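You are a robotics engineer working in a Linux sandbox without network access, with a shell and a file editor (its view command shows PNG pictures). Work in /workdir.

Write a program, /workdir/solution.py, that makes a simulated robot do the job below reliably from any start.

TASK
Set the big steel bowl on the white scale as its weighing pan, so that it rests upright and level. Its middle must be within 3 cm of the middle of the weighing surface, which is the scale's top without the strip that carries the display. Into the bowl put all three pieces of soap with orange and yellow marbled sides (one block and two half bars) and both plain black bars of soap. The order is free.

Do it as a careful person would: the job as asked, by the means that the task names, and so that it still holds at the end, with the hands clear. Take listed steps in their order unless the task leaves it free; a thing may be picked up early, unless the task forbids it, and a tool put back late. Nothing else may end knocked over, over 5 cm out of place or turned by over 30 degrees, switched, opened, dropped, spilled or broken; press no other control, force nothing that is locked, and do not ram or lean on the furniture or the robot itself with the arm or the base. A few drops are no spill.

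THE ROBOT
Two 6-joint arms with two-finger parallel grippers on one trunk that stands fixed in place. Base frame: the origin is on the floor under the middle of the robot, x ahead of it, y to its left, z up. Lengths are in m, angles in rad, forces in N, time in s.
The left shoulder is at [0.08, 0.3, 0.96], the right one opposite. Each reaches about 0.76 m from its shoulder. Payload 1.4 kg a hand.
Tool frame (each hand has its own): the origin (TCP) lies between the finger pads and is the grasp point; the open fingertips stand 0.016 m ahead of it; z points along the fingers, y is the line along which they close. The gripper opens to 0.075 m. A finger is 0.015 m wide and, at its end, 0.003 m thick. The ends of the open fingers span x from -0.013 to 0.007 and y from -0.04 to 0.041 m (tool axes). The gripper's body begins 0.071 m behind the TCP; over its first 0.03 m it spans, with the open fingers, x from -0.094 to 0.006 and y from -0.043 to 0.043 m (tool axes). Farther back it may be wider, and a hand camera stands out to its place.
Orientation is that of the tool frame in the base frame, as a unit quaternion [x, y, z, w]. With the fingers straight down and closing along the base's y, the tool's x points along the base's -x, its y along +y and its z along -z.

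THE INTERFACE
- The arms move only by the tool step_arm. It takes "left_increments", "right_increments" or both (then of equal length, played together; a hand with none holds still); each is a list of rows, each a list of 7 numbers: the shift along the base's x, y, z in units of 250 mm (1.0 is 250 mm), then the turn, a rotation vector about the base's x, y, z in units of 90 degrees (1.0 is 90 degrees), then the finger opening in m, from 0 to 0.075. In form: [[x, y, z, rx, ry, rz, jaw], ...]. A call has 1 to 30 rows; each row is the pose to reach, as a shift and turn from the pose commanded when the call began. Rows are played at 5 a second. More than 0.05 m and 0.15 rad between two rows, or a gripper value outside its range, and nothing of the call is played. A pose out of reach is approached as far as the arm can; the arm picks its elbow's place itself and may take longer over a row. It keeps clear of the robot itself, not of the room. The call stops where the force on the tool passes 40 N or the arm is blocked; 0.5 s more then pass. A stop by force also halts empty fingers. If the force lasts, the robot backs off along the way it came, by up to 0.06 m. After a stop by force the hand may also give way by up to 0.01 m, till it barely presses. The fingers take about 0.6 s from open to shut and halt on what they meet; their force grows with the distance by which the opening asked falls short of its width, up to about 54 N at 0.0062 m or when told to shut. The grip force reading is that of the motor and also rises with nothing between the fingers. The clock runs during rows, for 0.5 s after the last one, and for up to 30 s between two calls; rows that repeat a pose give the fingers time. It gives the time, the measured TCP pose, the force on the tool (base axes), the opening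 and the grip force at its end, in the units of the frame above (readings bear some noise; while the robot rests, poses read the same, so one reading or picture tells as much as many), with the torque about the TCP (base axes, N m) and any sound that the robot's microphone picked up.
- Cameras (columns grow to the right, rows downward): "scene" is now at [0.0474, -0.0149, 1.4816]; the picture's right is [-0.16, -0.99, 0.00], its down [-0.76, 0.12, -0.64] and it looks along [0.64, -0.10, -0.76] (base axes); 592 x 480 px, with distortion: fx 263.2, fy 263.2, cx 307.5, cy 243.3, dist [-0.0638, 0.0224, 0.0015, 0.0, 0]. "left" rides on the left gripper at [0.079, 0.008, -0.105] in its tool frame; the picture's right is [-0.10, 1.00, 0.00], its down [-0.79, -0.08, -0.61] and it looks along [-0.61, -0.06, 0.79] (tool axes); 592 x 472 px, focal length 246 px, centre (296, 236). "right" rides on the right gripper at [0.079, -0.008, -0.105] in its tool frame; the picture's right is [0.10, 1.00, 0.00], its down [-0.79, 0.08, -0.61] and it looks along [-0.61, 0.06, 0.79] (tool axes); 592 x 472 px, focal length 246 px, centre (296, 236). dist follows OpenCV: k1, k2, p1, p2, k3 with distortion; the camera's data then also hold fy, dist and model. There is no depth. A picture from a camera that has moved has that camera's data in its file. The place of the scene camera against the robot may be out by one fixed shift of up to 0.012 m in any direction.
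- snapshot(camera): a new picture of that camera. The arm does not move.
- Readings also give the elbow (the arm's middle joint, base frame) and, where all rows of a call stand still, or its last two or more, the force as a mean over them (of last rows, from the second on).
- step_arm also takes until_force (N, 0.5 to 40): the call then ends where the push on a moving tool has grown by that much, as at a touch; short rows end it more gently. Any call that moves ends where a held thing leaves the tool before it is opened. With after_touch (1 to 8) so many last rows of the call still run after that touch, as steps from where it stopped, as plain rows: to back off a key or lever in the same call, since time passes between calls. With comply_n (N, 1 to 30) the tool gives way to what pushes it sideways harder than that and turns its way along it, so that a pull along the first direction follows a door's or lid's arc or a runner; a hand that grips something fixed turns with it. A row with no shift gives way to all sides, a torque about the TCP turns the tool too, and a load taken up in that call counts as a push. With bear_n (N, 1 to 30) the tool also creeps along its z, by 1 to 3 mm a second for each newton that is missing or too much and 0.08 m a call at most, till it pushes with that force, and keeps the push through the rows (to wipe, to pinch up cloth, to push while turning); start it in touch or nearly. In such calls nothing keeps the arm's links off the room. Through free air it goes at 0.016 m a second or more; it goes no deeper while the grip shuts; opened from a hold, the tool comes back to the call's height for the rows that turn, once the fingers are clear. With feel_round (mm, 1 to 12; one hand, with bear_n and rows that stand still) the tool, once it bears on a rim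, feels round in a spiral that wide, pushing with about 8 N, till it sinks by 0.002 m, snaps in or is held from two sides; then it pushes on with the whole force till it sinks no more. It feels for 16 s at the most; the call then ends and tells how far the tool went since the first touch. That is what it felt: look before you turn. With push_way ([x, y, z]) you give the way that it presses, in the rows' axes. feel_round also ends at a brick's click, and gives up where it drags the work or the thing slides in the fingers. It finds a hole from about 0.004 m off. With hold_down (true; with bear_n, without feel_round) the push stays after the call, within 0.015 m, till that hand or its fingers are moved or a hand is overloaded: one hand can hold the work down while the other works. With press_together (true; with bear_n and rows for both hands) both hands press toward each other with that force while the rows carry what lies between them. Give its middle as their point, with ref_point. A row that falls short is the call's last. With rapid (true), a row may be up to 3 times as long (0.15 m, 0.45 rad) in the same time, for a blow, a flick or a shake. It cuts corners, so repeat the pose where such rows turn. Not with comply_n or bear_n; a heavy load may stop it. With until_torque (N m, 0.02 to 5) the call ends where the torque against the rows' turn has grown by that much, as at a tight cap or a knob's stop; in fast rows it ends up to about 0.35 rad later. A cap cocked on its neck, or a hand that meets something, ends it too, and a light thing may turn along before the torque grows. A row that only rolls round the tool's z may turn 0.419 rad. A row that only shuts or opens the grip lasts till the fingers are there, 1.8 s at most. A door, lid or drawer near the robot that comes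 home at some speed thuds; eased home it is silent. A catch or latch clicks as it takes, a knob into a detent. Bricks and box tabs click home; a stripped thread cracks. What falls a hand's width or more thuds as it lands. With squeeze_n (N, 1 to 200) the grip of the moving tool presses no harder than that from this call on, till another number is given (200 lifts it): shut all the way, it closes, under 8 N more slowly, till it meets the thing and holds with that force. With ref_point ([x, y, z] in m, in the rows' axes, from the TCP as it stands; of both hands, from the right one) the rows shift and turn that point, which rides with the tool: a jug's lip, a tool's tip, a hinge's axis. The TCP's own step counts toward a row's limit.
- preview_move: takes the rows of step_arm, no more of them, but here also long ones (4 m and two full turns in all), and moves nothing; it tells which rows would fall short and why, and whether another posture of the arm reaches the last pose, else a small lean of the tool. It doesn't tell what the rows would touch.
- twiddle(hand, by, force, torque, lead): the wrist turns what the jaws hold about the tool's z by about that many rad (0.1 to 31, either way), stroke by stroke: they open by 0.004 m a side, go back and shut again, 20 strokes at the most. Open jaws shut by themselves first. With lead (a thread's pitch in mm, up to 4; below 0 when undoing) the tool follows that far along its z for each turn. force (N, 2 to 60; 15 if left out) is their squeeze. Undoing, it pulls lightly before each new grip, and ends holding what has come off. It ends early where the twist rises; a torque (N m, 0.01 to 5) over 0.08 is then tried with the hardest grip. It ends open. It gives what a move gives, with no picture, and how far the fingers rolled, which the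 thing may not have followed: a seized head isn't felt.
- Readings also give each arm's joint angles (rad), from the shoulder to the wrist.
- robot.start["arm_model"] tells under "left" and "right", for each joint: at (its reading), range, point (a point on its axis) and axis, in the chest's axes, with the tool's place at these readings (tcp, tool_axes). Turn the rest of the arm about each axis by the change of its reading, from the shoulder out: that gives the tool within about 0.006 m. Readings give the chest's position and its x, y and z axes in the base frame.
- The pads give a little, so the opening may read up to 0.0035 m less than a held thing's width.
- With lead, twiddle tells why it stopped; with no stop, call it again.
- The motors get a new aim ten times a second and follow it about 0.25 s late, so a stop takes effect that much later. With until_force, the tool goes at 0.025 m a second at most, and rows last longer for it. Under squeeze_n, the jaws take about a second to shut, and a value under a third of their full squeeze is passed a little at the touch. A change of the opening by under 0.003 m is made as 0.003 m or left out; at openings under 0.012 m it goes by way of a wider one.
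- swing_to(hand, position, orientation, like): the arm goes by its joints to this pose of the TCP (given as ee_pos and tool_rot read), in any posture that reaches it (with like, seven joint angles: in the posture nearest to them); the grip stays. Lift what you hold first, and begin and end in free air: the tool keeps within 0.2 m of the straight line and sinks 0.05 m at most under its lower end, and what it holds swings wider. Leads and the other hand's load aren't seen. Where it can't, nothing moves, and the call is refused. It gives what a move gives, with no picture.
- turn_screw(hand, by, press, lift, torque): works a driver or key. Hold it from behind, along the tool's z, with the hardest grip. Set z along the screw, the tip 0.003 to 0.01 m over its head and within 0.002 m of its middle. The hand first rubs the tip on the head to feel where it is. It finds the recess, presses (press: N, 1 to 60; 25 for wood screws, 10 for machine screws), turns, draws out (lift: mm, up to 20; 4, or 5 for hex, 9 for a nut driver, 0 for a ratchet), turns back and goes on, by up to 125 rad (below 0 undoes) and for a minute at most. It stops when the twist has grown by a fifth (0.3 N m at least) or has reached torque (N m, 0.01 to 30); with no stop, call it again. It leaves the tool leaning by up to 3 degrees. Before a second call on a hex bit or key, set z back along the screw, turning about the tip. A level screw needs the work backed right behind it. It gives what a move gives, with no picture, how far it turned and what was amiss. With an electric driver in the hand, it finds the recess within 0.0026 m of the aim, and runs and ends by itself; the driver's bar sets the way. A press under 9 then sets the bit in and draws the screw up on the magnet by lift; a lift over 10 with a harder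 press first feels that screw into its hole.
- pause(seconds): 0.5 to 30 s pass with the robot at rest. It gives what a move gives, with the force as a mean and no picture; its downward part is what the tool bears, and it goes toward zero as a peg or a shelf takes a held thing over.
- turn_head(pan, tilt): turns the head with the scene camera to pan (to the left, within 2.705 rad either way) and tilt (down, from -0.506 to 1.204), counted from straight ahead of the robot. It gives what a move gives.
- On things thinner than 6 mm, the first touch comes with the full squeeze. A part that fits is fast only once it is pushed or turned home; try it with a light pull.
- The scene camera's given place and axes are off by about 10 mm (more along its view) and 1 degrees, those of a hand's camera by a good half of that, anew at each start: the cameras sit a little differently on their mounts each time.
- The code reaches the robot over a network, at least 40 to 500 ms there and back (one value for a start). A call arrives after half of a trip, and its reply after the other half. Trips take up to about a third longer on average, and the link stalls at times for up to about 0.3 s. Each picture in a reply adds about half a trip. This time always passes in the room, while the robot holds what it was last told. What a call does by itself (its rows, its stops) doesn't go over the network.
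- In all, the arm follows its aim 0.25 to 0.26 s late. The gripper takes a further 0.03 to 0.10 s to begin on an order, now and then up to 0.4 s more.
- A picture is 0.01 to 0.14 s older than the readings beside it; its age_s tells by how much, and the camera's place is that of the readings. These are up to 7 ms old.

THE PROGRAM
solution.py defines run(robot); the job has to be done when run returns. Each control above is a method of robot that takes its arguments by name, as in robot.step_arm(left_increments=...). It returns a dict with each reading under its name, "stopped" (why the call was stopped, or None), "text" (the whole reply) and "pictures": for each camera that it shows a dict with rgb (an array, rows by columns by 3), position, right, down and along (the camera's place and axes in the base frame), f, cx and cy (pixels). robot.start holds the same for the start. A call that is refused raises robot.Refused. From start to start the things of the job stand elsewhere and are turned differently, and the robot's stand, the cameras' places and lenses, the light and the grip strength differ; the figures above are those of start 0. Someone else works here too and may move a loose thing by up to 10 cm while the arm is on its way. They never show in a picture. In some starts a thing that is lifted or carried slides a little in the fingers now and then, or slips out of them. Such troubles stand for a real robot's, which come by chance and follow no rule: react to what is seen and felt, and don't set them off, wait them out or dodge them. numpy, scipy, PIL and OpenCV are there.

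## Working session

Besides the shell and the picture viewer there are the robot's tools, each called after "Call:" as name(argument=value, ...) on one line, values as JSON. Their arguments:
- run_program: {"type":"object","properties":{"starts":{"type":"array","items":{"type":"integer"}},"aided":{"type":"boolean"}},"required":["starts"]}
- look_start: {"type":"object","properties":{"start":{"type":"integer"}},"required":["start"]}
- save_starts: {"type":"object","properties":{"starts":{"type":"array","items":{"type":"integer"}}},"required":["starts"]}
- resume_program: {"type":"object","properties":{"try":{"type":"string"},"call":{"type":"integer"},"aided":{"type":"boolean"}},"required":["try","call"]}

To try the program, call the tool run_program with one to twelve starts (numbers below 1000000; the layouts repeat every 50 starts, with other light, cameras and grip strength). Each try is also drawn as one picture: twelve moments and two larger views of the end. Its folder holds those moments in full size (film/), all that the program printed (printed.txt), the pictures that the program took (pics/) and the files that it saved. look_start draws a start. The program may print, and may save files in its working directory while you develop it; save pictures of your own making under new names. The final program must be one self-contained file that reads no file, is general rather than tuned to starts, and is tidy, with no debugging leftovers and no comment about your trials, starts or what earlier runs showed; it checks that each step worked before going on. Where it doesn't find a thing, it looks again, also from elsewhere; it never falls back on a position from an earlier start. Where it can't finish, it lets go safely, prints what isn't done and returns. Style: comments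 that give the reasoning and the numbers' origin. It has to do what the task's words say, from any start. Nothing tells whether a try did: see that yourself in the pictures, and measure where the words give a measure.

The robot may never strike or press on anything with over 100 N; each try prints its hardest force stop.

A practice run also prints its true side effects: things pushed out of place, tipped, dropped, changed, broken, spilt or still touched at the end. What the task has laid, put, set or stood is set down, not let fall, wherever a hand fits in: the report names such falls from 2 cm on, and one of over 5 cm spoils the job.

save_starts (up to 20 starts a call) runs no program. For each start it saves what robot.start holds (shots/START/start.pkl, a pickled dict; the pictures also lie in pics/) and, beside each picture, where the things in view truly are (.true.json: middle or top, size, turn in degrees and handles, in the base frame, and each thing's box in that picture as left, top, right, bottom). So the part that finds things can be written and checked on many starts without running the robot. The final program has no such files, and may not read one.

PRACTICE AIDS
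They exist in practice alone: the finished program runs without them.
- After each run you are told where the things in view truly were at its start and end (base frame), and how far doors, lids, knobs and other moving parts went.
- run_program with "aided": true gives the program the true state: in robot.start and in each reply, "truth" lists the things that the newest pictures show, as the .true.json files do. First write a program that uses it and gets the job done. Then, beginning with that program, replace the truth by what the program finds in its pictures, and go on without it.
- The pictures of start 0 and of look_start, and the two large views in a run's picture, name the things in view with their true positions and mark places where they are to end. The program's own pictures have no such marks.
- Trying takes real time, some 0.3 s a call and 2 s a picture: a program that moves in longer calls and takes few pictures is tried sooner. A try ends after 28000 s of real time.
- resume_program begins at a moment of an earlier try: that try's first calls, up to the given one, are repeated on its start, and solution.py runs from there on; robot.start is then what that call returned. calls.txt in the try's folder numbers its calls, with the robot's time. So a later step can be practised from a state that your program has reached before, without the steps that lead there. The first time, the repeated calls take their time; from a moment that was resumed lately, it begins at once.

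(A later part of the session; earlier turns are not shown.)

```bash
cd /workdir && cat src/p2.py
```

```text
# --------------------------------------------------------------------------------- vision

def ramp(value, low, high):
    return np.clip((value - low) / (high - low), 0, 1)


class View:
    """A picture with its camera, its edges by direction, and what its colours could be."""
    WAYS = 12                                                 # edge directions, 15 degrees apart

    def __init__(self, picture, position=None, axes=None):
        given = np.array([picture[name] for name in ('right', 'down', 'along')]).T
        self.position = np.array(picture['position']) if position is None else position
        self.axes = given if axes is None else axes
        self.focal = np.array([picture['f'], picture.get('fy', picture['f'])])
        self.middle = np.array([picture['cx'], picture['cy']])
        rgb = np.ascontiguousarray(picture['rgb'], np.float32) / 255
        if 'dist' in picture:
            lens = np.vstack([np.c_[np.diag(self.focal), self.middle], UP])
            rgb = cv2.undistort(rgb, lens, np.array(picture['dist'], float))
        self.rgb = rgb
        self.seen = np.pad(np.ones(np.subtract(rgb.shape[:2], 6), np.float32), 3)
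        self.edges = {0: self.find_edges()}
        self.colours = {}

    def find_edges(self):
        # The square root lifts the faint edges of the black bars.
        smooth = cv2.GaussianBlur(np.sqrt(self.rgb + 0.004), (0, 0), 0.7)
        gx, gy = (cv2.Sobel(smooth, cv2.CV_32F, *order) / 8 for order in ((1, 0), (0, 1)))
        xx, xy, yy = (cv2.GaussianBlur(product.sum(2), (0, 0), 0.5) for product in (gx * gx, gx * gy, gy * gy))
        # Dividing by the strongest response nearby makes faint and strong edges count alike
        # and keeps their crests sharp; 0.012 is what the grain of a picture gives.
        norm = 0.55 * cv2.dilate(np.sqrt(xx + yy), np.ones((5, 5))) + 0.012 * 0.55
        ways = np.arange(self.WAYS) * 2 * np.pi / self.WAYS
        return np.array([np.sqrt(np.maximum(0, (xx - yy) * np.cos(way) + 2 * xy * np.sin(way) - 0.7 * (xx + yy)))
                         / norm for way in ways], np.float32)

    def judge_colours(self, bench_points):
        """Rate each pixel as marbled, black or white, against the bare bench in this very light."""
        rgb = cv2.GaussianBlur(self.rgb, (0, 0), 0.7) + 0.03
        red, green, blue = np.log(rgb).transpose(2, 0, 1)
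        pixels = self.pixels(bench_points[None])
        usable = self.at(self.seen, pixels) > 0.5
        if usable.sum() < 20:
            pixels, usable = self.middle * RANDOM.uniform(0, 2, (1, 500, 2)), np.ones((1, 500), bool)
        warm, bright = red - blue, red - np.percentile(self.at(red, pixels)[usable], 60)
        warmer = warm - np.clip(np.median(self.at(warm, pixels)[usable]), 0.3, 0.8)
        pink = red - green - 0.27 * warm                       # zero for the bench in sun and shade alike
        self.colours = {
            # Shadows on the bench and the clay bars are as deep an orange as the marbling, but darker.
            'marbled': ramp(warmer + 0.8 * np.minimum(bright, 0), 0.08, 0.32) * ramp(bright, -0.7, -0.45),
            'crust': ramp(pink, 0.025, 0.06) * ramp(bright, -0.35, -0.2) * ramp(warmer, 0.05, -0.1),
            # The black bars' tops shine blue-grey; their sides are very dark and tinted by the bench.
            'black': np.maximum(ramp(warm, 0.3, 0.1) * ramp(bright, -0.25, -0.55),
                                ramp(warm, 0.9, 0.6) * ramp(bright, -1.1, -1.4)),
            'dark': ramp(bright, -0.35, -0.75),
            'white': ramp(abs(warm), 0.22, 0.1) * ramp(bright, -0.3, -0.1)}

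    def squaring_turn(self, doubt):
        """The turn that squares the camera with the room, to about half a degree.

        The long lines in sight (bench, stock, walls, window) mostly run along the base's axes, so
        the plane through the camera and such a line holds one of these axes.
        """
        lines = cv2.createLineSegmentDetector().detect((255 * np.sqrt(self.rgb.mean(2))).astype(np.uint8))[0]
        ends = np.zeros((1, 2, 2)) if lines is None else lines.reshape(-1, 2, 2)
        ends = ends[(self.at(self.seen, ends).min(1) > 0.5) & (length(ends[:, 0] - ends[:, 1]) > 12)]
        sizes = length(ends[:, 0] - ends[:, 1])
        rays = vector(*np.moveaxis((ends - self.middle) / self.focal, -1, 0), 1) @ self.axes.T
        normals = np.cross(rays[:, 0], rays[:, 1])
        normals /= length(normals)[:, None]

        def cost(tolerance):
            def rate(turns):
                off = abs(normals @ np.swapaxes(rotation(turns), 1, 2)).min(2) / np.hypot(tolerance, 0.35 / sizes)
                return 0.004 * np.square(turns / doubt).sum(1) - weighted(np.exp(-off ** 2 / 2), np.minimum(sizes, 120))
            return rate

        starts = [minimise(cost(tolerance), np.zeros(3), 1.5 * doubt, 7, 300)[0] for tolerance in (0.03, 0.015, 0.008)]
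        return min((minimise(cost(0.004), start, [0.012] * 3, 8, 150) for start in starts), key=lambda fit: fit[1])[0]

    def pixels(self, points):
        local = (points - self.position) @ self.axes
        return local[..., :2] / np.maximum(local[..., 2:], 0.01) * self.focal + self.middle

    @staticmethod
    def at(image, pixels):
        return cv2.remap(image.astype(np.float32, copy=False), pixels.astype(np.float32), None, cv2.INTER_LINEAR)

    def outline(self, points, margin):
        """A mask of the pixels that a convex body covers."""
        mask = np.zeros(self.seen.shape, np.uint8)
        cv2.fillConvexPoly(mask, cv2.convexHull(np.round(self.pixels(points)).astype(np.int32)), 1)
        return cv2.dilate(mask, np.ones((2 * margin + 1,) * 2, np.uint8)) > 0

    def hide(self, points, margin):
        self.seen[self.outline(points, margin)] = 0

    def change(self, earlier, points):
        """The share of a body's outline in which an earlier picture from the same place is different."""
        difference = abs(cv2.GaussianBlur(self.rgb - earlier.rgb, (0, 0), 1.2)).max(2)
        return weighted(difference.ravel() > 0.1, self.outline(points, 0).ravel())

    def along(self, first, second, blur):
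        """Edge strength along short pieces of line, and whether each piece is in sight."""
        if blur not in self.edges:
            widen = np.ones((2 * blur - 1,) * 2, np.uint8)
            self.edges[blur] = np.array([cv2.GaussianBlur(cv2.dilate(way, widen), (0, 0), blur)
                                         for way in self.edges[0]])
        first, second = self.pixels(first), self.pixels(second)
        step, pixels = second - first, (first + second) / 2
        way = np.round(np.arctan2(step[..., 0], -step[..., 1]) * self.WAYS / np.pi) % self.WAYS
        seen = self.at(self.seen, pixels)
        rows, columns = self.seen.shape
        pixels[..., 1] += way * rows
        return self.at(self.edges[blur].reshape(-1, columns), pixels) * seen, seen


def weighted(values, weights, doubt=0.0):
    """Weighted mean; doubt adds weight that counts as zero, so a sliver in sight proves little."""
    return (values * weights).sum(-1) / (weights.sum(-1) + doubt + 1e-12)


def unit_box():
    """Pieces of the edges and points of the faces of a unit cube, with the faces they belong to."""
    normals = np.vstack([np.eye(3), -np.eye(3)])
    edges, faces = [], []
    for a, b in itertools.combinations(range(6), 2):
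        way = abs(np.cross(normals[a], normals[b]))
        if way.any():
            edges += [((normals[a] + normals[b]) / 2 + t * way, way, a, b) for t in np.linspace(-0.38, 0.38, 8)]
    for a, s, t in itertools.product(range(6), (-0.3, 0, 0.3), (-0.3, 0, 0.3)):
        faces.append((normals[a] / 2 + s * normals[(a + 1) % 3] + t * normals[(a + 2) % 3], a))
    return [normals] + [np.array(column) for rows in (edges, faces) for column in zip(*rows)]


NORMALS, EDGE_AT, EDGE_WAY, EDGE_FACE_A, EDGE_FACE_B, FACE_AT, FACE_OF = unit_box()


def match_box(view, colour, centre, axes, size, blur):
    """How well a box at each pose fits: its edges, and its colour inside and just around it."""
    eye = np.einsum('ni,nij->nj', view.position - centre, axes)
    facing = (eye @ NORMALS.T - np.tile(size, 2) / 2) / length(eye)[:, None]
    a, b = facing[:, EDGE_FACE_A] > 0, facing[:, EDGE_FACE_B] > 0
    share = (EDGE_WAY @ size) * np.sqrt(1.01 - np.square(eye / length(eye)[:, None] @ EDGE_WAY.T))
    ends = [placed((EDGE_AT + end * EDGE_WAY) * size, centre, axes) for end in (-0.02, 0.02)]
    strength, seen = view.along(*ends, blur)
    edges = weighted(strength, share * (a | b) * seen, 0.1 * (share * (a | b)).sum(1))
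    area = np.maximum(facing, 0)[:, FACE_OF] / size[FACE_OF % 3]
    pixels = view.pixels(placed(FACE_AT * size, centre, axes))
    fitting = view.at(view.colours[colour], pixels)
    if colour == 'marbled':                                    # one face may be the pink crust, mostly the top
        fitting = np.maximum(fitting, view.at(view.colours['crust'], pixels) * np.where(FACE_OF == 2, 0.9, 0.4))
    inside = weighted(fitting, area * view.at(view.seen, pixels), 0.1 * area.sum(1))
    pixels = view.pixels(placed(EDGE_AT * (size + 0.012), centre, axes))
    around = weighted(view.at(view.colours[colour], pixels), share * (a ^ b) * view.at(view.seen, pixels))
    return edges, inside, around


def box_score(*arguments):
    edges, inside, around = match_box(*arguments)
    return edges + 0.5 * (inside - around)


def rim_score(view, centre, axes, blur):
    """How well the two circles of the bowl's lip fit, for each pose of the rim's middle."""
    angle = np.linspace(0, 2 * np.pi, 90, endpoint=False)[:, None]
    radius, height = np.array([RIM_OUTER, RIM_INNER]), np.array([0, -0.0015])
    ends = [placed(vector(radius * np.cos(angle + end), radius * np.sin(angle + end), height).reshape(-1, 3),
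                   centre, axes) for end in (-0.01, 0.01)]
    strength, seen = view.along(*ends, blur)
    near = np.sqrt(length(view.pixels(ends[0]) - view.pixels(ends[1])))     # the near part tells more
    return weighted(strength, seen * near, doubt=15)


def in_batches(score, trials):
    return np.concatenate([score(trials[at:at + 2000]) for at in range(0, len(trials), 2000)])


def bench_grid(front, depth, step):
    """Places on the bench from its front edge back, over the width that the arms can reach."""
    x, y = np.mgrid[front:front + depth:step, -0.75:0.8:step]
    return vector(x, y, BENCH).reshape(-1, 3)


def find_front(view):
    """The x of the bench's front edge: the long line with the lit top behind it and shade before."""
    x, y = np.meshgrid(np.arange(0.25, 0.7, 0.002), np.arange(-0.45, 0.55, 0.01), indexing='ij')
    strength, seen = view.along(vector(x, y - 0.002, BENCH), vector(x, y + 0.002, BENCH), 1)
    top, side = (view.at(view.rgb[..., 1], view.pixels(vector(x + step, y, BENCH))) for step in (0.008, -0.008))
    score = weighted(strength * (top - side), seen, doubt=20)
    return x[score.argmax(), 0] if score.max() > 0.04 else None


def refine_box(view, colour, box, spread=0.004):
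    """Slide and turn a box on its support till it fits best; gives the box and its score."""
    def cost(trials):
        return -box_score(view, colour, vector(*trials.T[:2], box.centre[2]), about(2, trials[:, 2]), box.size, 0)
    best, lowest = minimise(cost, [*box.centre[:2], box.yaw], [spread, spread, 0.008 / box.size[:2].max()], 8, 100)
    return Box(box.kind, [*best[:2], box.centre[2]], best[2], box.size), -lowest


def search_box(view, colour, size, places, tries=3):
    """The best fits of a box that stands on one of these places, turned in any way."""
    centres = places + UP * size[2] / 2
    patch = cv2.blur(np.maximum(view.colours[colour], 1 - view.seen), (7, 7))
    centres = centres[view.at(patch, view.pixels(centres[:, None]))[:, 0] > 0.3]
    if not len(centres):
        return []
    yaws = np.arange(0, np.pi, np.pi / 12)
    trials = np.c_[np.repeat(centres, len(yaws), 0), np.tile(yaws, len(centres))]
    scores = in_batches(lambda some: box_score(view, colour, some[:, :3], about(2, some[:, 3]), size, 1), trials)
    found = []
    for _ in range(tries):
        best = trials[scores.argmax()]
        found.append(refine_box(view, colour, Box(colour, best[:3], best[3], size)))
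        scores[length(trials[:, :3] - best[:3]) < 0.03] = -1
    return found


PLATE = np.array([*SCALE[:2], 0.002])                          # of the scale only its top shows


def refine_scale(view, scale, spread=0.004):
    plate, score = refine_box(view, 'white', Box('scale', scale.centre + UP * SCALE[2] / 2, scale.yaw, PLATE), spread)
    return Box('scale', plate.centre - UP * SCALE[2] / 2, plate.yaw, SCALE), score


def find_scale(view, front):
    """The scale, with its x axis towards the display; None if it isn't in sight."""
    found = search_box(view, 'white', PLATE, bench_grid(front + 0.07, 0.2, 0.008) + UP * (SCALE[2] - 0.001), 8)
    plate, score = max(found, key=lambda fit: fit[1], default=(None, 0))
    if score < 0.6:
        return None
    # The display and its key darken one end of the top more than the maker's name does the other.
    x, y = np.mgrid[0.07:0.1:0.002, -0.07:0.07:0.002]
    ends = [view.at(view.rgb[..., 0], view.pixels(placed(vector(way * x, y, 0), plate.centre, plate.axes)))
            for way in (1, -1)]
    reverse = np.argmax([np.mean(np.percentile(end, 80) - end) for end in ends])
    return Box('scale', plate.centre - UP * SCALE[2] / 2, plate.yaw + np.pi * reverse, SCALE)


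def refine_bowl(view, room, bowl, spread=0.004):
    def cost(places):
        bowls = room.bowl_at(places)
        return -rim_score(view, bowls.rim, bowls.axes, 0)
    best, lowest = minimise(cost, bowl.foot[:2], [spread] * 2, 6, 100)
    return room.bowl_at(best), -lowest


def find_bowl(view, room):
    """The bowl, standing on the bench or the scale; None if it isn't in sight."""
    places = bench_grid(room.front, 0.36, 0.006)[:, :2]
    angle = np.linspace(-2, 2, 16)
    wall = vector(0.105 * np.cos(angle), 0.105 * np.sin(angle), 0)

    def score(some):
        # The wall mirrors the dim room, which tells the bowl from other round things.
        bowls = room.bowl_at(some)
        dark = view.at(view.colours['dark'], view.pixels(bowls.rim[:, None] + wall)).mean(1)
        return rim_score(view, bowls.rim, bowls.axes, 1) + 0.15 * dark

    bowl, fit = refine_bowl(view, room, room.bowl_at(places[in_batches(score, places).argmax()]))
    return bowl if fit > 0.25 else None


def range_error(view, room, bowl):
    """The camera's error along its view, from how large the scale and the bowl look."""
    position, sight = view.position, (room.pan - view.position) / length(room.pan - view.position)
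    shifts = np.linspace(-0.042, 0.042, 15)
    scores = []
    for shift in shifts:
        view.position = position + shift * sight
        scores.append(0.5 * refine_scale(view, room.scale)[1] + refine_bowl(view, room, bowl, 0.008)[1] - 15 * shift ** 2)
    view.position = position
    return shifts[np.convolve(scores, (1, 2, 1), 'same').argmax()] * sight


def resting_ways(kind):
    """How a piece may rest, alone or stacked on its like: the size that shows, the count, and a
    discount on its score for the ways that it would seldom come to."""
    long, wide, thin = SOAP[kind]
    return {'marbled block': [((wide, thin, long), 1, 0), ((long, wide, thin), 1, 0.03), ((long, thin, wide), 1, 0.05)],
            'marbled half bar': [((long, thin, 2 * wide), 2, 0), ((long, thin, wide), 1, 0),
                                 ((long, wide, thin), 1, 0.02), ((wide, thin, long), 1, 0.15)],
            'black bar': [((long, wide, 2 * thin), 2, 0), ((long, wide, thin), 1, 0),
                          ((long, thin, wide), 1, 0.05), ((wide, thin, long), 1, 0.1)]}[kind]


def colour_of(kind):
    return kind.split()[0]


def is_stock(view, box, room):
    """Clay and charcoal bars in the stock come near the wanted soap in colour. But behind the strip,
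    a piece either was seen there at first, or it has brought its colour there since."""
    if room.first_view is None or box.centre[0] < room.front + STOCK_FROM:
        return False
    if any(colour_of(piece.kind) == box.kind and piece.gap(box.centre) < 0.01 for piece in room.first_pieces):
        return False
    before, now = (match_box(some, box.kind, box.centre[None], box.axes[None], box.size, 0)[1][0]
                   for some in (room.first_view, view))
    return before > 0.6 * now


def find_pieces(view, room, missing):
    """The set of boxes that best explains the picture, with no more of a kind than are missing."""
    places = bench_grid(room.front + 0.005, 0.26, 0.006)
    places[:, 2] = room.level_at(places)
    fits = []
    for kind in missing:
        for size, count, discount in resting_ways(kind):
            if count <= missing[kind]:
                for box, score in search_box(view, colour_of(kind), np.array(size), places, 5):
                    # True fits score 0.6 to 0.95. Soap in the stock reaches 0.65, hence the doubt there.
                    doubt = np.clip(box.centre[0] - room.front - STOCK_FROM, 0, 0.1) * (0.5 if room.first_view else 1.5)
                    worth = (score - discount - doubt - 0.53) * count
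                    if worth > 0 and room.bowl.outside(box.corners()).min() > -0.008 and not is_stock(view, box, room):
                        fits.append((worth, kind, count, box, view.outline(box.corners(), 0)))
    fits = sorted(fits, key=lambda fit: -fit[0])[:40]
    clash = [[(a[4] & b[4]).sum() > 0.35 * min(a[4].sum(), b[4].sum()) or a[3].gap(b[3].centre) < 0.005
              for a in fits] for b in fits]

    def best_set(chosen, left):
        options = [(sum(fits[i][0] for i in chosen), chosen)]
        for i in range(chosen[-1] + 1 if chosen else 0, len(fits)):
            _, kind, count = fits[i][:3]
            if count <= left[kind] and not any(clash[i][j] for j in chosen):
                options.append(best_set(chosen + [i], {**left, kind: left[kind] - count}))
        return max(options)

    return [Box(kind, box.centre + UP * box.size[2] * ((level + 0.5) / count - 0.5), box.yaw, box.size / (1, 1, count))
            for _, kind, count, box, _ in (fits[i] for i in best_set([], missing)[1]) for level in range(count)]
```

```bash
cd /workdir && cat src/p3.py
```

```text
# ----------------------------------------------------------------------------- kinematics

# Link lengths and joint ranges, as the robot's arm model gives them.
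UPPER_ARM, FOREARM, ELBOW_KINK, WRIST_LINK = 0.264, np.hypot(0.245, 0.06), np.arctan2(0.06, 0.245), 0.074
SHOULDER_OUT = 0.02
WRIST_TO_TCP = np.array([0.044, 0.0, 0.1663])
WRIST_RANGE = np.array([1.535, 1.535, 2.059])                  # pitch, yaw and roll, either way
POINTING_AHEAD = np.array([[0.0, 0.0, 1.0], [0.0, 1.0, 0.0], [-1.0, 0.0, 0.0]])


def shoulder(side):
    return np.array([0.06, 0.3 * side, 0.96])


def joints_for(side, position, axes):
    """The six joint angles for a pose, and the length by which the arm could still stretch."""
    x, z = axes[..., 0], axes[..., 2]
    wrist = position - axes @ WRIST_TO_TCP - shoulder(side)
    swing = np.arctan2(wrist[..., 1], wrist[..., 0])
    c, s = np.cos(swing), np.sin(swing)
    pitch = np.arctan2(-z[..., 2], z[..., 0] * c + z[..., 1] * s)
    yaw = np.arcsin(np.clip(z[..., 1] * c - z[..., 0] * s, -1, 1))
    out = np.hypot(wrist[..., 0], wrist[..., 1]) - SHOULDER_OUT - WRIST_LINK * np.cos(pitch)
    up = wrist[..., 2] + WRIST_LINK * np.sin(pitch)
    span = np.hypot(out, up)
    bend = np.arccos(np.clip((span ** 2 - UPPER_ARM ** 2 - FOREARM ** 2) / (2 * UPPER_ARM * FOREARM), -1, 1))
    lift = np.arctan2(out, up) - np.arctan2(FOREARM * np.sin(bend), UPPER_ARM + FOREARM * np.cos(bend))
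    unrolled = -vector(np.sin(pitch) * c, np.sin(pitch) * s, np.cos(pitch))
    roll = np.arctan2((np.cross(unrolled, x) * z).sum(-1), (unrolled * x).sum(-1))
    flex = pitch - (lift + bend + ELBOW_KINK - np.pi / 2)
    return np.stack([swing, lift, bend, flex, yaw, roll], -1), UPPER_ARM + FOREARM - span


def pose_for(side, joints):
    swing, lift, bend, flex, yaw, roll = np.moveaxis(joints, -1, 0)
    pitch = lift + bend + ELBOW_KINK + flex - np.pi / 2
    out = SHOULDER_OUT + UPPER_ARM * np.sin(lift) + FOREARM * np.sin(lift + bend) + WRIST_LINK * np.cos(pitch)
    up = UPPER_ARM * np.cos(lift) + FOREARM * np.cos(lift + bend) - WRIST_LINK * np.sin(pitch)
    axes = about(2, swing) @ about(1, pitch) @ about(2, yaw) @ POINTING_AHEAD @ about(2, roll)
    return shoulder(side) + vector(out * np.cos(swing), out * np.sin(swing), up) + axes @ WRIST_TO_TCP, axes


def joint_slack(joints):
    """What is left of the tightest joint's range, at 0.1 m per rad so that it compares with lengths."""
    return 0.1 * np.minimum((WRIST_RANGE - abs(joints[..., 3:])).min(-1), 1.19 - abs(joints[..., 2] - 1.45))


def sensitivity(side, joints):
    """How the hand shifts and turns with each of the six joints, and with a shift of the whole arm."""
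    (position, axes), (moved, turned) = pose_for(side, joints), pose_for(side, joints + 1e-5 * np.eye(6))
    return np.c_[np.c_[moved - position, turn_between(axes, turned)].T / 1e-5, np.eye(6, 3)]


@functools.lru_cache(maxsize=8)
def hand_shape(opening):
    """The hand as spheres in the tool frame: centres and radii. The first FINGER_SPHERES are fingers."""
    spheres = []
    for way in (1, -1):
        for t in (0, 0.1, 0.2, 0.32, 0.45, 0.6, 0.8, 1):        # from the tip of the wedge to its base
            radius = 0.0015 + 0.009 * t ** 1.5
            front, back = 0.006 - 0.002 * t - radius, -0.003 - 0.087 * t + radius
            spheres += [(x, way * (opening / 2 + radius), 0.015 - 0.076 * t, radius)
                        for x in (front, (front + back) / 2, back)]
    spheres += [(x, y, -0.086, 0.017) for x in (-0.079, -0.044, -0.009) for y in (-0.03, -0.01, 0.01, 0.03)]
    spheres += [(-0.044, 0, z, 0.035) for z in (-0.12, -0.145, -0.17)]                     # wrist
    spheres += [(x, 0, -0.123 + 0.12 * x, 0.007) for x in np.arange(-0.005, 0.07, 0.01)]   # camera stalk
    spheres += [(0.085, 0, -0.113, 0.021)]                                                 # camera
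    spheres = np.array(spheres)
    return spheres[:, :3], spheres[:, 3]


FINGER_SPHERES = 48
# The finger's outline as its own camera sees it: x, distance outside the pad's face, z.
FINGER_OUTLINE = np.array([[-41, 0, -38], [-7.3, 0, 12], [8, 0.8, 14.5], [8.3, 7.2, -17.3], [6.5, 19.4, -41]]) / 1000


# ------------------------------------------------------------------------------------ arms

class Arm:
    """One arm. It is told true poses and allows for how far its readings were seen to be off."""

    def __init__(self, robot, name):
        self.robot, self.name, self.side = robot, name, 1 if name == 'left' else -1
        self.note(robot.start)
        self.aim = self.reading                                # the pose last commanded
        self.opening = OPEN                                    # the opening last commanded
        self.load = np.zeros((0, 3))                           # points of what it holds, tool frame
        self.parted = self.load                                # where the last load left the hand
        self.held_width = 0.0
        self.trail = []                                        # the commands since it last took hold
        self.forget()
        picture, (position, axes) = robot.start['pictures'][name], self.reading
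        self.camera_at = (picture['position'] - position) @ axes
        self.camera_axes = axes.T @ np.array([picture[way] for way in ('right', 'down', 'along')]).T
        self.calibrate_camera(picture)

    def forget(self):
        """Start afresh with the errors: an offset of each joint, and a shift of the arm against the
        room as the head camera sees it. The joints may be 3 degrees off each, but in such a way that
        the TCP is out by only some millimetres at the bench's edge. The head camera adds a centimetre."""
        self.errors, self.covariance = np.zeros(9), np.diag(np.square([0.05] * 6 + [0] * 3))
        self.learn(sensitivity(self.side, np.array([0, 0.6, 0.8, 1.3, 0, 0]))[:3], np.zeros(3), 0.005 ** 2 * np.eye(3))
        self.covariance[6:8, 6:8] = 0.008 ** 2 * np.eye(2)

    def learn(self, slopes, miss, noise):
        """A Kalman filter's update from three measures that depend on the errors with these slopes."""
        gain = self.covariance @ slopes.T @ np.linalg.inv(slopes @ self.covariance @ slopes.T + noise)
        self.errors = self.errors + gain @ miss
        self.covariance = self.covariance - gain @ slopes @ self.covariance

    def note(self, reply):
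        self.reading = (np.array(reply[self.name + '_ee_pos']),
                        Rotation.from_quat(reply[self.name + '_tool_rot']).as_matrix())
        self.joints = joints_for(self.side, *self.reading)[0]
        self.width = reply[self.name + '_gripper_width']

    def pose_at(self, joints):
        """Where the hand truly is when its joints read like this."""
        position, axes = pose_for(self.side, joints + self.errors[:6])
        return position + self.errors[6:], axes

    def joints_at(self, position, axes):
        """What the joints read at a true pose, and how far within the arm's reach it lies."""
        joints, spare = joints_for(self.side, position - self.errors[6:], axes)
        joints -= self.errors[:6]
        return joints, np.minimum(spare, joint_slack(joints))

    @property
    def pose(self):
        return self.pose_at(self.joints)

    @property
    def slopes(self):
        return sensitivity(self.side, self.joints + self.errors[:6])

    @property
    def doubt(self):
        """How far the hand may be shifted and turned from its pose, as standard deviations."""
        return np.sqrt(np.diag(self.slopes @ self.covariance @ self.slopes.T))

    @property
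    def holding(self):
        return len(self.load) > 0

    def slack(self, position, axes):
        return self.joints_at(position, axes)[1]

    def body(self, position, axes, opening):
        """The spheres of the hand at a pose, and two for the wrist's motor, which stands out ahead."""
        centres, radii = hand_shape(opening)
        wrist = position - axes @ WRIST_TO_TCP
        ahead = np.cross(axes[..., 2], np.cross(UP, wrist - shoulder(self.side)))
        motor = wrist[..., None, :] + (ahead / length(ahead)[..., None])[..., None, :] * [[0.04], [0.08]]
        return np.concatenate([placed(centres, position, axes), motor], -2), np.r_[radii, 0.035, 0.035]

    def within_reach(self, position, axes):
        """The nearest command (as read) that the joints allow: the robot ends a call at any other.
        The elbow stays bent by 15 degrees, as a straighter arm reads its friction as a large force."""
        joints, spare = joints_for(self.side, position, axes)
        if spare < 0.0045:
            outward = position - axes @ WRIST_TO_TCP - shoulder(self.side) + WRIST_LINK * UP
            joints, _ = joints_for(self.side, position - outward / length(outward) * (0.0045 - spare), axes)
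        joints[3:] = np.clip(joints[3:], 0.01 - WRIST_RANGE, WRIST_RANGE - 0.01)
        return pose_for(self.side, joints)

    def eased(self, position, axes):
        """A pose to look from. High and far out, the wrist can't point the fingers as steeply down."""
        sideways = np.cross(position - shoulder(self.side), UP)
        choices = rotation(np.linspace(0, 0.5, 26)[:, None] * sideways / length(sideways)) @ axes
        return position, choices[np.minimum(self.slack(position, choices), 0.008).argmax()]

    def play(self, poses, pace=0.03, hold=0):
        """Command poses (as read) in turn, at most pace per row; hold adds rows at the last one."""
        path = [self.aim]
        for position, axes in (self.within_reach(*pose) for pose in poses):
            start, start_axes = path[-1]
            turn = turn_between(start_axes, axes)
            count = int(np.ceil(max(length(position - start) / pace, length(turn) / (4 * pace), 0.01)))
            path += [(start + (position - start) * k / count, rotation(turn * k / count) @ start_axes)
                     for k in range(1, count + 1)]
        path = path[1:] + path[-1:] * hold
        while path:
            part, path = path[:30], path[30:]
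            rows = [[*(position - self.aim[0]) / 0.25, *turn_between(self.aim[1], axes) / (np.pi / 2), self.opening]
                    for position, axes in part]
            reply = self.robot.step_arm(**{self.name + '_increments': rows})
            self.note(reply)
            # After a stop or a row out of reach the robot counts on from where the hand is.
            short = 'out of reach' in reply['text']
            self.aim = self.reading if reply['stopped'] or short else part[-1]
            if self.holding and self.width < self.held_width / 2:
                self.part_with_load()
                raise Setback('the load slipped out of the fingers')
            if reply['stopped']:
                raise Setback('the arm was stopped: %s' % reply['stopped'])
            done = 1 + np.argmin([length(pose[0] - self.aim[0]) for pose in part]) if short else len(part)
            self.trail += part[:done]
            if short and part[done:] + path:
                return self.play(part[done:] + path, pace)

    def set_opening(self, opening, ease=0.0):
        """Move the fingers; ease shifts the command meanwhile, so that the arm stops pressing."""
        self.opening = float(np.clip(opening, 0, OPEN))
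        self.play([(self.aim[0] + ease, self.aim[1])], hold=4)

    def move(self, position, axes, pace=0.015, tolerance=0.002):
        """Go straight to a pose and work off the sag and the friction, which are up to 2 cm."""
        goal, goal_axes = pose_for(self.side, self.joints_at(position, axes)[0])
        for attempt in range(5):
            miss, turn = goal - self.reading[0], turn_between(self.reading[1], goal_axes)
            if attempt and length(miss) < tolerance * (1 + attempt / 4) and length(turn) < 0.025:
                break
            gain = 0.8 if attempt else 1.0
            # The arm is a spring of about 0.3 N per mm: these bounds keep a blocked hand near 10 N.
            lead = np.clip(self.aim[0] + gain * miss - goal, -0.022, (0.025, 0.022, 0.06))
            lead_turn = np.clip(turn_between(goal_axes, rotation(gain * turn) @ self.aim[1]), -0.12, 0.12)
            self.play([(goal + lead, rotation(lead_turn) @ goal_axes)], pace)

    def approach(self, position, axes):
        """Move in between things, and go no farther if the hand doesn't get there."""
        self.move(position, axes, 0.01)
        if length(position - self.pose[0]) > 0.007:
            raise Setback("something is in the hand's way")

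    def feel(self, way, distance, press=0.009):
        """Step along a way till the hand falls behind its command by press; gives by how much it has.

        The force readings drown in the joints' friction, but a light touch holds the soft arm back.
        A free hand keeps its lag to within 4 mm, once the first step has taken up the friction.
        """
        start, lags = self.reading[0], []
        while (self.reading[0] - start) @ way < distance and len(lags) < distance / 0.005 + 5:
            self.play([(self.aim[0] + 0.005 * way, self.aim[1])])
            lags.append((self.aim[0] - self.reading[0]) @ way)
            behind = lags[-1] - np.median(lags[:4])
            if behind > press:
                break
        return max(behind, 0)

    def take(self, points, width):
        """Shut the fingers on a thing, given by its points, and check its width between them."""
        opening = self.opening
        self.set_opening(0)
        found = self.width
        if abs(found - width) > 0.011:
            self.set_opening(opening)
            raise Setback('the fingers shut to %.0f mm instead of %.0f mm' % (1000 * found, 1000 * width))
        position, axes = self.pose
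        self.load, self.held_width, self.trail = (points - position) @ axes, found, [self.aim]

    def part_with_load(self):
        self.load, self.parted = self.load[:0], placed(self.load, *self.pose)

    def let_go(self, ease=0.0):
        """Open by 9 mm a side: enough to free the load, and little to push its neighbours with."""
        self.part_with_load()
        self.set_opening(self.held_width + 0.018, ease)

    def back_out(self):
        """Return the load along the way it came, and rise between straight up and the fingers' line."""
        if self.holding:
            self.play(self.trail[::-1], 0.02)
            self.let_go()
        way = UP - self.aim[1][:, 2]
        self.play([(self.aim[0] + way / way[2] * np.clip(1.1 - self.aim[0][2], 0, 0.11), self.aim[1])], 0.015)

    def travel(self, position, axes, room):
        """Go to a pose in an arc that keeps the hand and its load clear of the room's things."""
        first, last = self.joints, self.joints_at(position, axes)[0]
        coarse = np.r_[0:FINGER_SPHERES:4, 2:FINGER_SPHERES:7, FINGER_SPHERES:FINGER_SPHERES + 23:2, -3:0]
        load = self.load[::max(1, len(self.load) // 30)]
        t = (1 - np.cos(np.linspace(0, np.pi, 20)[1:])) / 2     # closer together near both ends
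        bows = np.sin(np.pi * np.outer(t, (1, 2, 3)))

        def arcs(trials):
            return first + np.outer(t, last - first) + bows @ trials.reshape(-1, 3, 6)

        def cost(trials):
            joints = arcs(trials)
            at, turned = self.pose_at(joints)
            points, radii = self.body(at, turned, max(self.width, self.opening))
            points = np.concatenate([points[..., coarse, :], placed(load, at, turned)], -2)
            radii = np.r_[radii[coarse], np.zeros(len(load))]
            gaps = (np.minimum(room.gap(points), room.stock_gap(points)) - radii).min(-1)
            # 35 mm covers the sag and the corners that the lagging arm cuts.
            return (300 * np.square(short_of(0.035, gaps)).sum(1) + 30 * short_of(0.006, joint_slack(joints)).sum(1)
                    + 3 * short_of(min(0.3, first[2], last[2]), joints[..., 2]).sum(1)
                    + length(np.diff(at, axis=1)).sum(1) + 0.15 * np.square(trials).sum(1))

        raised = np.zeros(18)
        raised[1] = -0.25 * min(1, 8 * length(position - self.pose[0]))
        best, _ = minimise(cost, raised, np.repeat([0.14, 0.07, 0.04], 6), 12, 150)
        path = list(zip(*pose_for(self.side, arcs(best)[0])))
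        self.play([(at + 0.006 * UP, turned) for at, turned in path])       # the arm hangs about 6 mm low

    def look(self):
        """A view from the hand's camera, squared with the room, with the hand and its load masked."""
        view = View(self.robot.snapshot(camera=self.name)['pictures'][self.name], self.camera_at, self.camera_axes)
        centres, radii = hand_shape(self.width)
        lumps = centres[:, None] + radii[:, None, None] * NORMALS
        half = FINGER_SPHERES // 2
        for part in (lumps[:half], lumps[half:FINGER_SPHERES], self.load, CORNERS * (0.1, 0.12, 0.04) - (0.04, 0, 0.076)):
            if len(part):
                view.hide(part.reshape(-1, 3), 4)
        # From one look to the next the joints' play changes, and each thing has its own error of place.
        self.covariance = self.covariance + np.diag(np.square([0.003] * 6 + [0.004, 0.004, 0.0015]))
        view.axes = self.pose[1] @ self.camera_axes
        self.learn(self.slopes[3:], view.squaring_turn(self.doubt[3:] + 0.008), 0.01 ** 2 * np.eye(3))
        position, axes = self.pose
        view.position, view.axes = position + axes @ self.camera_at, axes @ self.camera_axes
        return view

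    def calibrate_camera(self, picture):
        """Find where the camera really sits, from the open fingers in a picture: it may be 8 mm off."""
        view = View(picture, self.camera_at, self.camera_axes)
        t = np.linspace(0, len(FINGER_OUTLINE) - 1, 41)
        line = np.array([np.interp(t, range(len(FINGER_OUTLINE)), part) for part in FINGER_OUTLINE.T]).T
        fingers = np.array([(line + (0, OPEN / 2, 0)) * (1, way, 1) for way in (1, -1)])
        ends = fingers[:, :-1].reshape(-1, 3), fingers[:, 1:].reshape(-1, 3)
        best = np.zeros(3)
        for blur, spread in ((3, 0.005), (0, 0.0015)):
            best, lowest = minimise(lambda some: -view.along(*(end - some[:, None] for end in ends), blur)[0].mean(1),
                                    best, [spread] * 3, 8, 400)
        if -lowest > 0.3:                                      # the fingers score 0.4 to 0.65
            self.camera_at = self.camera_at + best

    def locate(self, pivot, score):
        """Fit a thing that stands at a known height, and is expected at pivot, to the hand's view.

        score(centres, turns, blur) rates poses of the thing. Gives the score, the angle that it
        has turned by, and how far from its expected place it shows against the fingers.
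        """
        doubt = np.r_[self.doubt[:3] + (0.005, 0.005, 0.002), 0.008, 0.008, 0.12]

        def cost(blur):
            return lambda some: (0.008 * np.square(some / doubt).sum(1)
                                 - score(pivot + some[:, :3], rotation(some[:, 3:]), blur))

        spreads = [doubt * (scale, scale, 1, 0.3, 0.3, scale) for scale in (0.5, 1, 1.5, 2.5)]
        coarse = [minimise(cost(4), np.zeros(6), spread, 6, 400)[0] for spread in spreads]
        middle = [minimise(cost(2), start, doubt * 0.5, 7, 200)[0] for start in coarse]
        best, _ = min((minimise(cost(0), start, doubt * 0.25, 8, 200) for start in middle), key=lambda fit: fit[1])
        best, lowest = minimise(cost(0), best, doubt * 0.15, 12, 200)
        return -lowest, best[5], best[:3] + np.cross(best[3:] * (1, 1, 0), self.pose[0] - pivot)
```

```bash
cd /workdir && cat src/p4.py
```

```text
# -------------------------------------------------------------------------------- planning

class Room:
    """What is known of the bench: its front edge, the scale, the bowl and the soap."""

    def __init__(self):
        self.front = self.scale = self.bowl = None
        self.pieces, self.pile = [], []                        # on the bench, and in the bowl
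        self.first_view, self.first_pieces = None, []          # as it was before any soap was touched

    @property
    def pan(self):
        """The middle of the weighing surface."""
        return self.scale.centre + self.scale.axes @ (-DISPLAY_STRIP / 2, 0, SCALE[2] / 2)

    def put_bowl(self, bowl):
        """The bowl is here now, and the pile has come with it."""
        for piece in self.pile:
            piece.centre += bowl.foot - self.bowl.foot
        self.bowl = bowl

    def without(self, *pieces):
        rest = copy.copy(self)
        rest.pieces = [piece for piece in self.pieces if piece not in pieces]
        return rest

    def level_at(self, places):
        """The height of what a thing would stand on at these places."""
        over_scale = self.scale.gap(vector(places[..., 0], places[..., 1], self.scale.centre[2])) < 0
        return np.where(over_scale, self.scale.top, BENCH)

    def bowl_at(self, places):
        """How the bowl stands with its foot at these x and y. Beside the scale's edge it leans away."""
        places = vector(places[..., 0], places[..., 1], self.scale.centre[2])
        local = (places - self.scale.centre) @ self.scale.axes
        away = (local - np.clip(local, -SCALE / 2, SCALE / 2)) @ self.scale.axes.T
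        reach = length(away)
        lean = (reach > 0) * short_of(SCALE[2], np.interp(reach, BOWL_R, BOWL_Z)) / (reach + BOWL_R[1])
        places[..., 2] = self.level_at(places) + BOWL_R[1] * lean
        return Bowl(places, rotation(np.cross(UP, away) * (lean / (reach + 1e-9))[..., None]))

    def gap(self, points):
        gaps = points[..., 2] - BENCH
        for thing in [self.scale, self.bowl] + self.pieces + self.pile:
            if thing is not None:
                gaps = np.minimum(gaps, thing.gap(points))
        return gaps

    def stock_gap(self, points):
        """Distance from where other soap may stand: anywhere behind the strip, but not in the bowl."""
        gaps = np.maximum(self.front + STOCK_FROM - points[..., 0], points[..., 2] - BENCH - STOCK_HEIGHT)
        if self.bowl is not None:
            gaps = np.maximum(gaps, 0.17 - length((points - self.bowl.foot)[..., :2]))
        return gaps


class Reach:
    """Where the hand takes or leaves a thing of some width, and the straight way back from there."""

    def __init__(self, position, axes, back, width, cost=0.0):
        self.position, self.axes, self.back, self.width, self.cost = position, axes, back, width, cost

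    def pose(self, away=0.0, up=0.0):
        return self.position + away * self.back + up * UP, self.axes

    def turn(self, pivot, angle):
        turn = about(2, angle)
        self.position = pivot + turn @ (self.position - pivot)
        self.axes, self.back = turn @ self.axes, turn @ self.back


def opening_for(width):
    return min(OPEN, width + 0.028)


NEAR, STAND_OFF = 0.033, 0.06        # the fingertips are just clear of a piece, and well clear of it


def plan_grip(arm, room, piece, quarter, lean):
    """A grip with the fingers heading along one of the piece's four level directions.

    lean is the tilt wished for. Leaning forward, the hand takes the near end and can lay the
    piece down flat; leaning back, it takes the far end and the piece hangs deep into the bowl.
    """
    heading = piece.yaw + quarter * np.pi / 2
    run, width = piece.size[quarter % 2], piece.size[1 - quarter % 2]
    ahead = about(2, heading)[:, 0]
    under = [other for other in room.pieces if other.gap(piece.centre - UP * (piece.size[2] / 2 + 0.005)) < 0]
    others, skin = room.without(piece, *under), piece.skin()[::3]
    in_strip = room.stock_gap(skin).min() > 0.003
    wish = np.array([lean, 0, 0, -np.sign(lean) * max(0, run / 2 - 0.019),
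                     max(0, piece.size[2] / 2 - 0.014), lean * 0.6])

    def unpack(trials):
        tilt, bank, skew, along, height, slope = trials.T
        return (piece.centre + along[:, None] * ahead + height[:, None] * UP, hand_axes(heading + skew, tilt, bank),
                hand_axes(heading + skew, slope, bank) @ -UP)

    def cost(trials):
        position, axes, back = unpack(trials)
        total = abs(trials - wish) @ (0.02, 0.05, 0.04, 0.6, 0.4, 0.005)
        # The fingertips must reach far enough down the piece, but not to what it lies on.
        tips = placed(hand_shape(width)[0][:FINGER_SPHERES], position, axes)[..., 2].reshape(len(trials), 2, -1).min(2)
        total += 4 * short_of(piece.bottom + 0.007, tips.min(1)) + 4 * short_of(tips.max(1), piece.top - 0.014)
        total += 4 * short_of(abs(trials[:, 3]), run / 2 - 0.014) + short_of(abs(trials[:, 1:3]), 0.27).sum(1)
        total += short_of(abs(trials[:, 5]), 0.7)
        for away in (0, NEAR, STAND_OFF):
            at = position + away * back
            points, radii = arm.body(at, axes, opening_for(width))
            finger = np.arange(len(radii)) < FINGER_SPHERES
            margin = np.where(finger & (points[..., 2] < piece.top), 0.003, 0.016)
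            total += 6 * short_of(0.01, arm.slack(at, axes))
            total += 4 * short_of(margin + radii, others.gap(points)).max(1)
            total += 4 * short_of(0.016, others.bowl.gap(points) - radii).max(1)
            total += 3 * short_of(0.006 + radii, piece.gap(points)).max(1)
            for other in under:
                total += 2 * short_of(0.01 + radii, other.gap(points))[:, ~finger].max(1)
            # The hand keeps out of where stock may stand. Round a piece that lies there, it can only try to.
            weight = np.maximum(2 * ramp(piece.gap(points), 0.075, 0.1), 1.5 if in_strip else 0.2)
            total += (weight * short_of(margin + 0.004 + radii, room.stock_gap(points))).max(1)
            if away:
                total += 3 * short_of(0.006, others.gap(skin + away * back[:, None] + 0.004 * UP).min(1))
                # The camera has to see the piece from here, past the bowl.
                sight = np.linspace(at + axes @ arm.camera_at, piece.centre, 7, axis=1)
                total += short_of(0.015, room.bowl.outside(sight)).max(1)
        return total

    best, lowest = minimise(cost, wish, [0.3, 0.08, 0.14, 0.008, 0.004, 0.3], 14, 120)
    return Reach(*(part[0] for part in unpack(best[None])), width, lowest)


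FEEL_FROM = 0.045        # the hand feels its way over this length, as the pile is known only roughly


def plan_lay(arm, room, load, width):
    """The pose that brings the middle of a held piece lowest in the bowl.

    Whatever height is left at the release the piece may still slide or topple down. The bowl is
    at the end of the arm's reach, so the hand comes in tilted, its camera outside the rim.
    """
    bowl, middle = room.bowl, load.mean(0)
    lengthwise = np.linalg.svd(load - middle, full_matrices=False)[2][0]
    bearing = np.arctan2(*(bowl.foot - shoulder(arm.side))[1::-1])

    def unpack(trials):
        heading, tilt, roll, slope = trials.T[:4]
        return (bowl.foot + trials[:, 4:] @ about(2, bearing).T, hand_axes(bearing + heading, tilt) @ about(2, roll),
                hand_axes(bearing + heading, slope) @ -UP)

    def clearance(points):
        return np.min([bowl.above_floor(points)] + [other.gap(points) for other in room.pile], 0)

    def cost(trials):
        position, axes, back = unpack(trials)
        piece = placed(load, position, axes)
        height = (position + axes @ middle - bowl.foot)[:, 2]
        upright = abs(axes @ lengthwise)[:, 2]
        # Rolled far, one finger would be under the piece; nearly upright, the piece would stay standing.
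        total = height + 0.012 * abs(trials[:, 2]) + 0.3 * short_of(upright, 0.8) + 0.01 * upright
        touch = clearance(piece).min(1)
        total += 6 * short_of(0, touch) + 0.4 * abs(touch)
        # Pressed on its steep wall, the bowl tips at about 2 N.
        total += 2 * short_of(length((piece - bowl.foot)[..., :2]).max(1), 0.095) + short_of(abs(trials[:, 3]), 0.7)
        for away in (0, FEEL_FROM / 2, FEEL_FROM, 0.085, 0.13):
            at = position + away * back
            points, radii = arm.body(at, axes, width + 0.014)
            total += (6 if away < 0.05 else 1) * short_of(0.008, arm.slack(at, axes))
            total += 4 * short_of(0.008 + radii, bowl.gap(points)).max(1)
            if away < FEEL_FROM:
                total += 2 * short_of(radii, room.without(*room.pieces).gap(points)).max(1)
            if away:
                moved = piece + away * back[:, None]
                total += 3 * short_of(min(away / 2, 0.016), bowl.gap(moved).min(1))
                for other in room.pile:
                    total += 3 * short_of(min(away / 4, 0.015), other.gap(moved).min(1))
        if room.pile:                                          # which may be lower than it is thought
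            points, radii = arm.body(position - 0.015 * back, axes, width + 0.014)
            total += short_of(0.003 + radii, bowl.gap(points)).max(1)
        return total

    starts = [[0, 0.8, roll, 0.3, -0.035, across, 0.08] for roll, across in
              ((0, 0), (0, 0.04), (0, -0.04), (1.5, 0), (-1.5, 0))]
    spread = [0.25, 0.15, 0.3, 0.2, 0.02, 0.015, 0.015]
    best, _ = min((minimise(cost, start, spread, 7, 100) for start in starts), key=lambda fit: fit[1])
    best, lowest = minimise(cost, best, np.multiply(spread, 0.4), 12, 120)
    return Reach(*(part[0] for part in unpack(best[None])), width, lowest)


def room_below(room, lay, load):
    """How far the hand may feel on beyond a planned lay before it, or the piece, meets the bowl."""
    centres, radii = hand_shape(lay.width)
    depths = np.arange(0.008, 0.04, 0.002)
    at = lay.position - depths[:, None] * lay.back
    free = ((room.bowl.gap(placed(centres, at, lay.axes)) - radii).min(1) > 0) & \
           (room.bowl.above_floor(placed(load, at, lay.axes)).min(1) > -0.014)
    return depths[max(0, np.cumprod(free).sum() - 1)]


def plan_transfer(arm, room, piece):
    """Of all ways to grip a piece, the one that is safest to take and lets it down lowest."""
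    grips = [plan_grip(arm, room, piece, quarter, lean) for quarter in range(4) for lean in (0.7, -0.25, -0.7)
             if piece.size[1 - quarter % 2] < OPEN - 0.012]
    best = min(grip.cost for grip in grips)
    grips = sorted((grip for grip in grips if grip.cost < best + 0.03), key=lambda grip: grip.cost)[:4]
    for grip in grips:
        grip.cost += plan_lay(arm, room, (piece.skin() - grip.position) @ grip.axes, grip.width).cost
    return min(grips, key=lambda grip: grip.cost)


def resting_guess(kind, points, room):
    """Where a piece that is let go with these surface points will lie: down flat from its low end."""
    middle = points.mean(0)
    lengthwise = np.linalg.svd(points - middle, full_matrices=False)[2][0]
    lengthwise *= np.sign(lengthwise[2])
    long, wide, _ = SOAP[kind]
    level = lengthwise * (1, 1, 0) / (length(lengthwise[:2]) + 1e-9)
    centre = middle + (level - lengthwise) * long / 2 * (1, 1, 0)
    under = [centre[2] - room.bowl.above_floor(centre)]
    under += [other.top for other in room.pile if other.gap(vector(*centre[:2], other.centre[2])) < 0]
    tall = min(wide, 0.04) if kind != 'black bar' else SOAP[kind][2]
    centre[2] = min(middle[2], max(under) + tall / 2 + 0.005)
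    return Box(kind, centre, np.arctan2(level[1], level[0]), (long + 0.01, wide + 0.006, tall))


def rim_grip(bowl, bearing, tilt):
    """A grip over the bowl's lip at a bearing from its middle; the way back runs up the wall."""
    outward = bowl.axes @ about(2, bearing)
    wall = outward @ about(1, 0.22)                            # the wall leans out by about 13 degrees
    return Reach(bowl.rim + 0.122 * outward[..., 0] - 0.026 * wall[..., 2], wall @ hand_axes(np.pi / 2, tilt),
                 wall[..., 2], width=0.014)


def plan_carry(arm, bowl, goal):
    """Bearings of the grip where the bowl is taken and set down, and the hand's tilt."""
    def cost(trials):
        total = abs(trials - (-1.75, -1.75, 0.72)) @ (0.01, 0.01, 0.06)
        for standing, bearing in ((bowl, trials[:, 0]), (goal, trials[:, 1])):
            for away in (0, 0.08):
                total += 3 * short_of(0.025, arm.slack(*rim_grip(standing, bearing, trials[:, 2]).pose(away)))
        return total
    return minimise(cost, [-1.75, -1.75, 0.72], [0.3, 0.3, 0.1], 8)[0]
```

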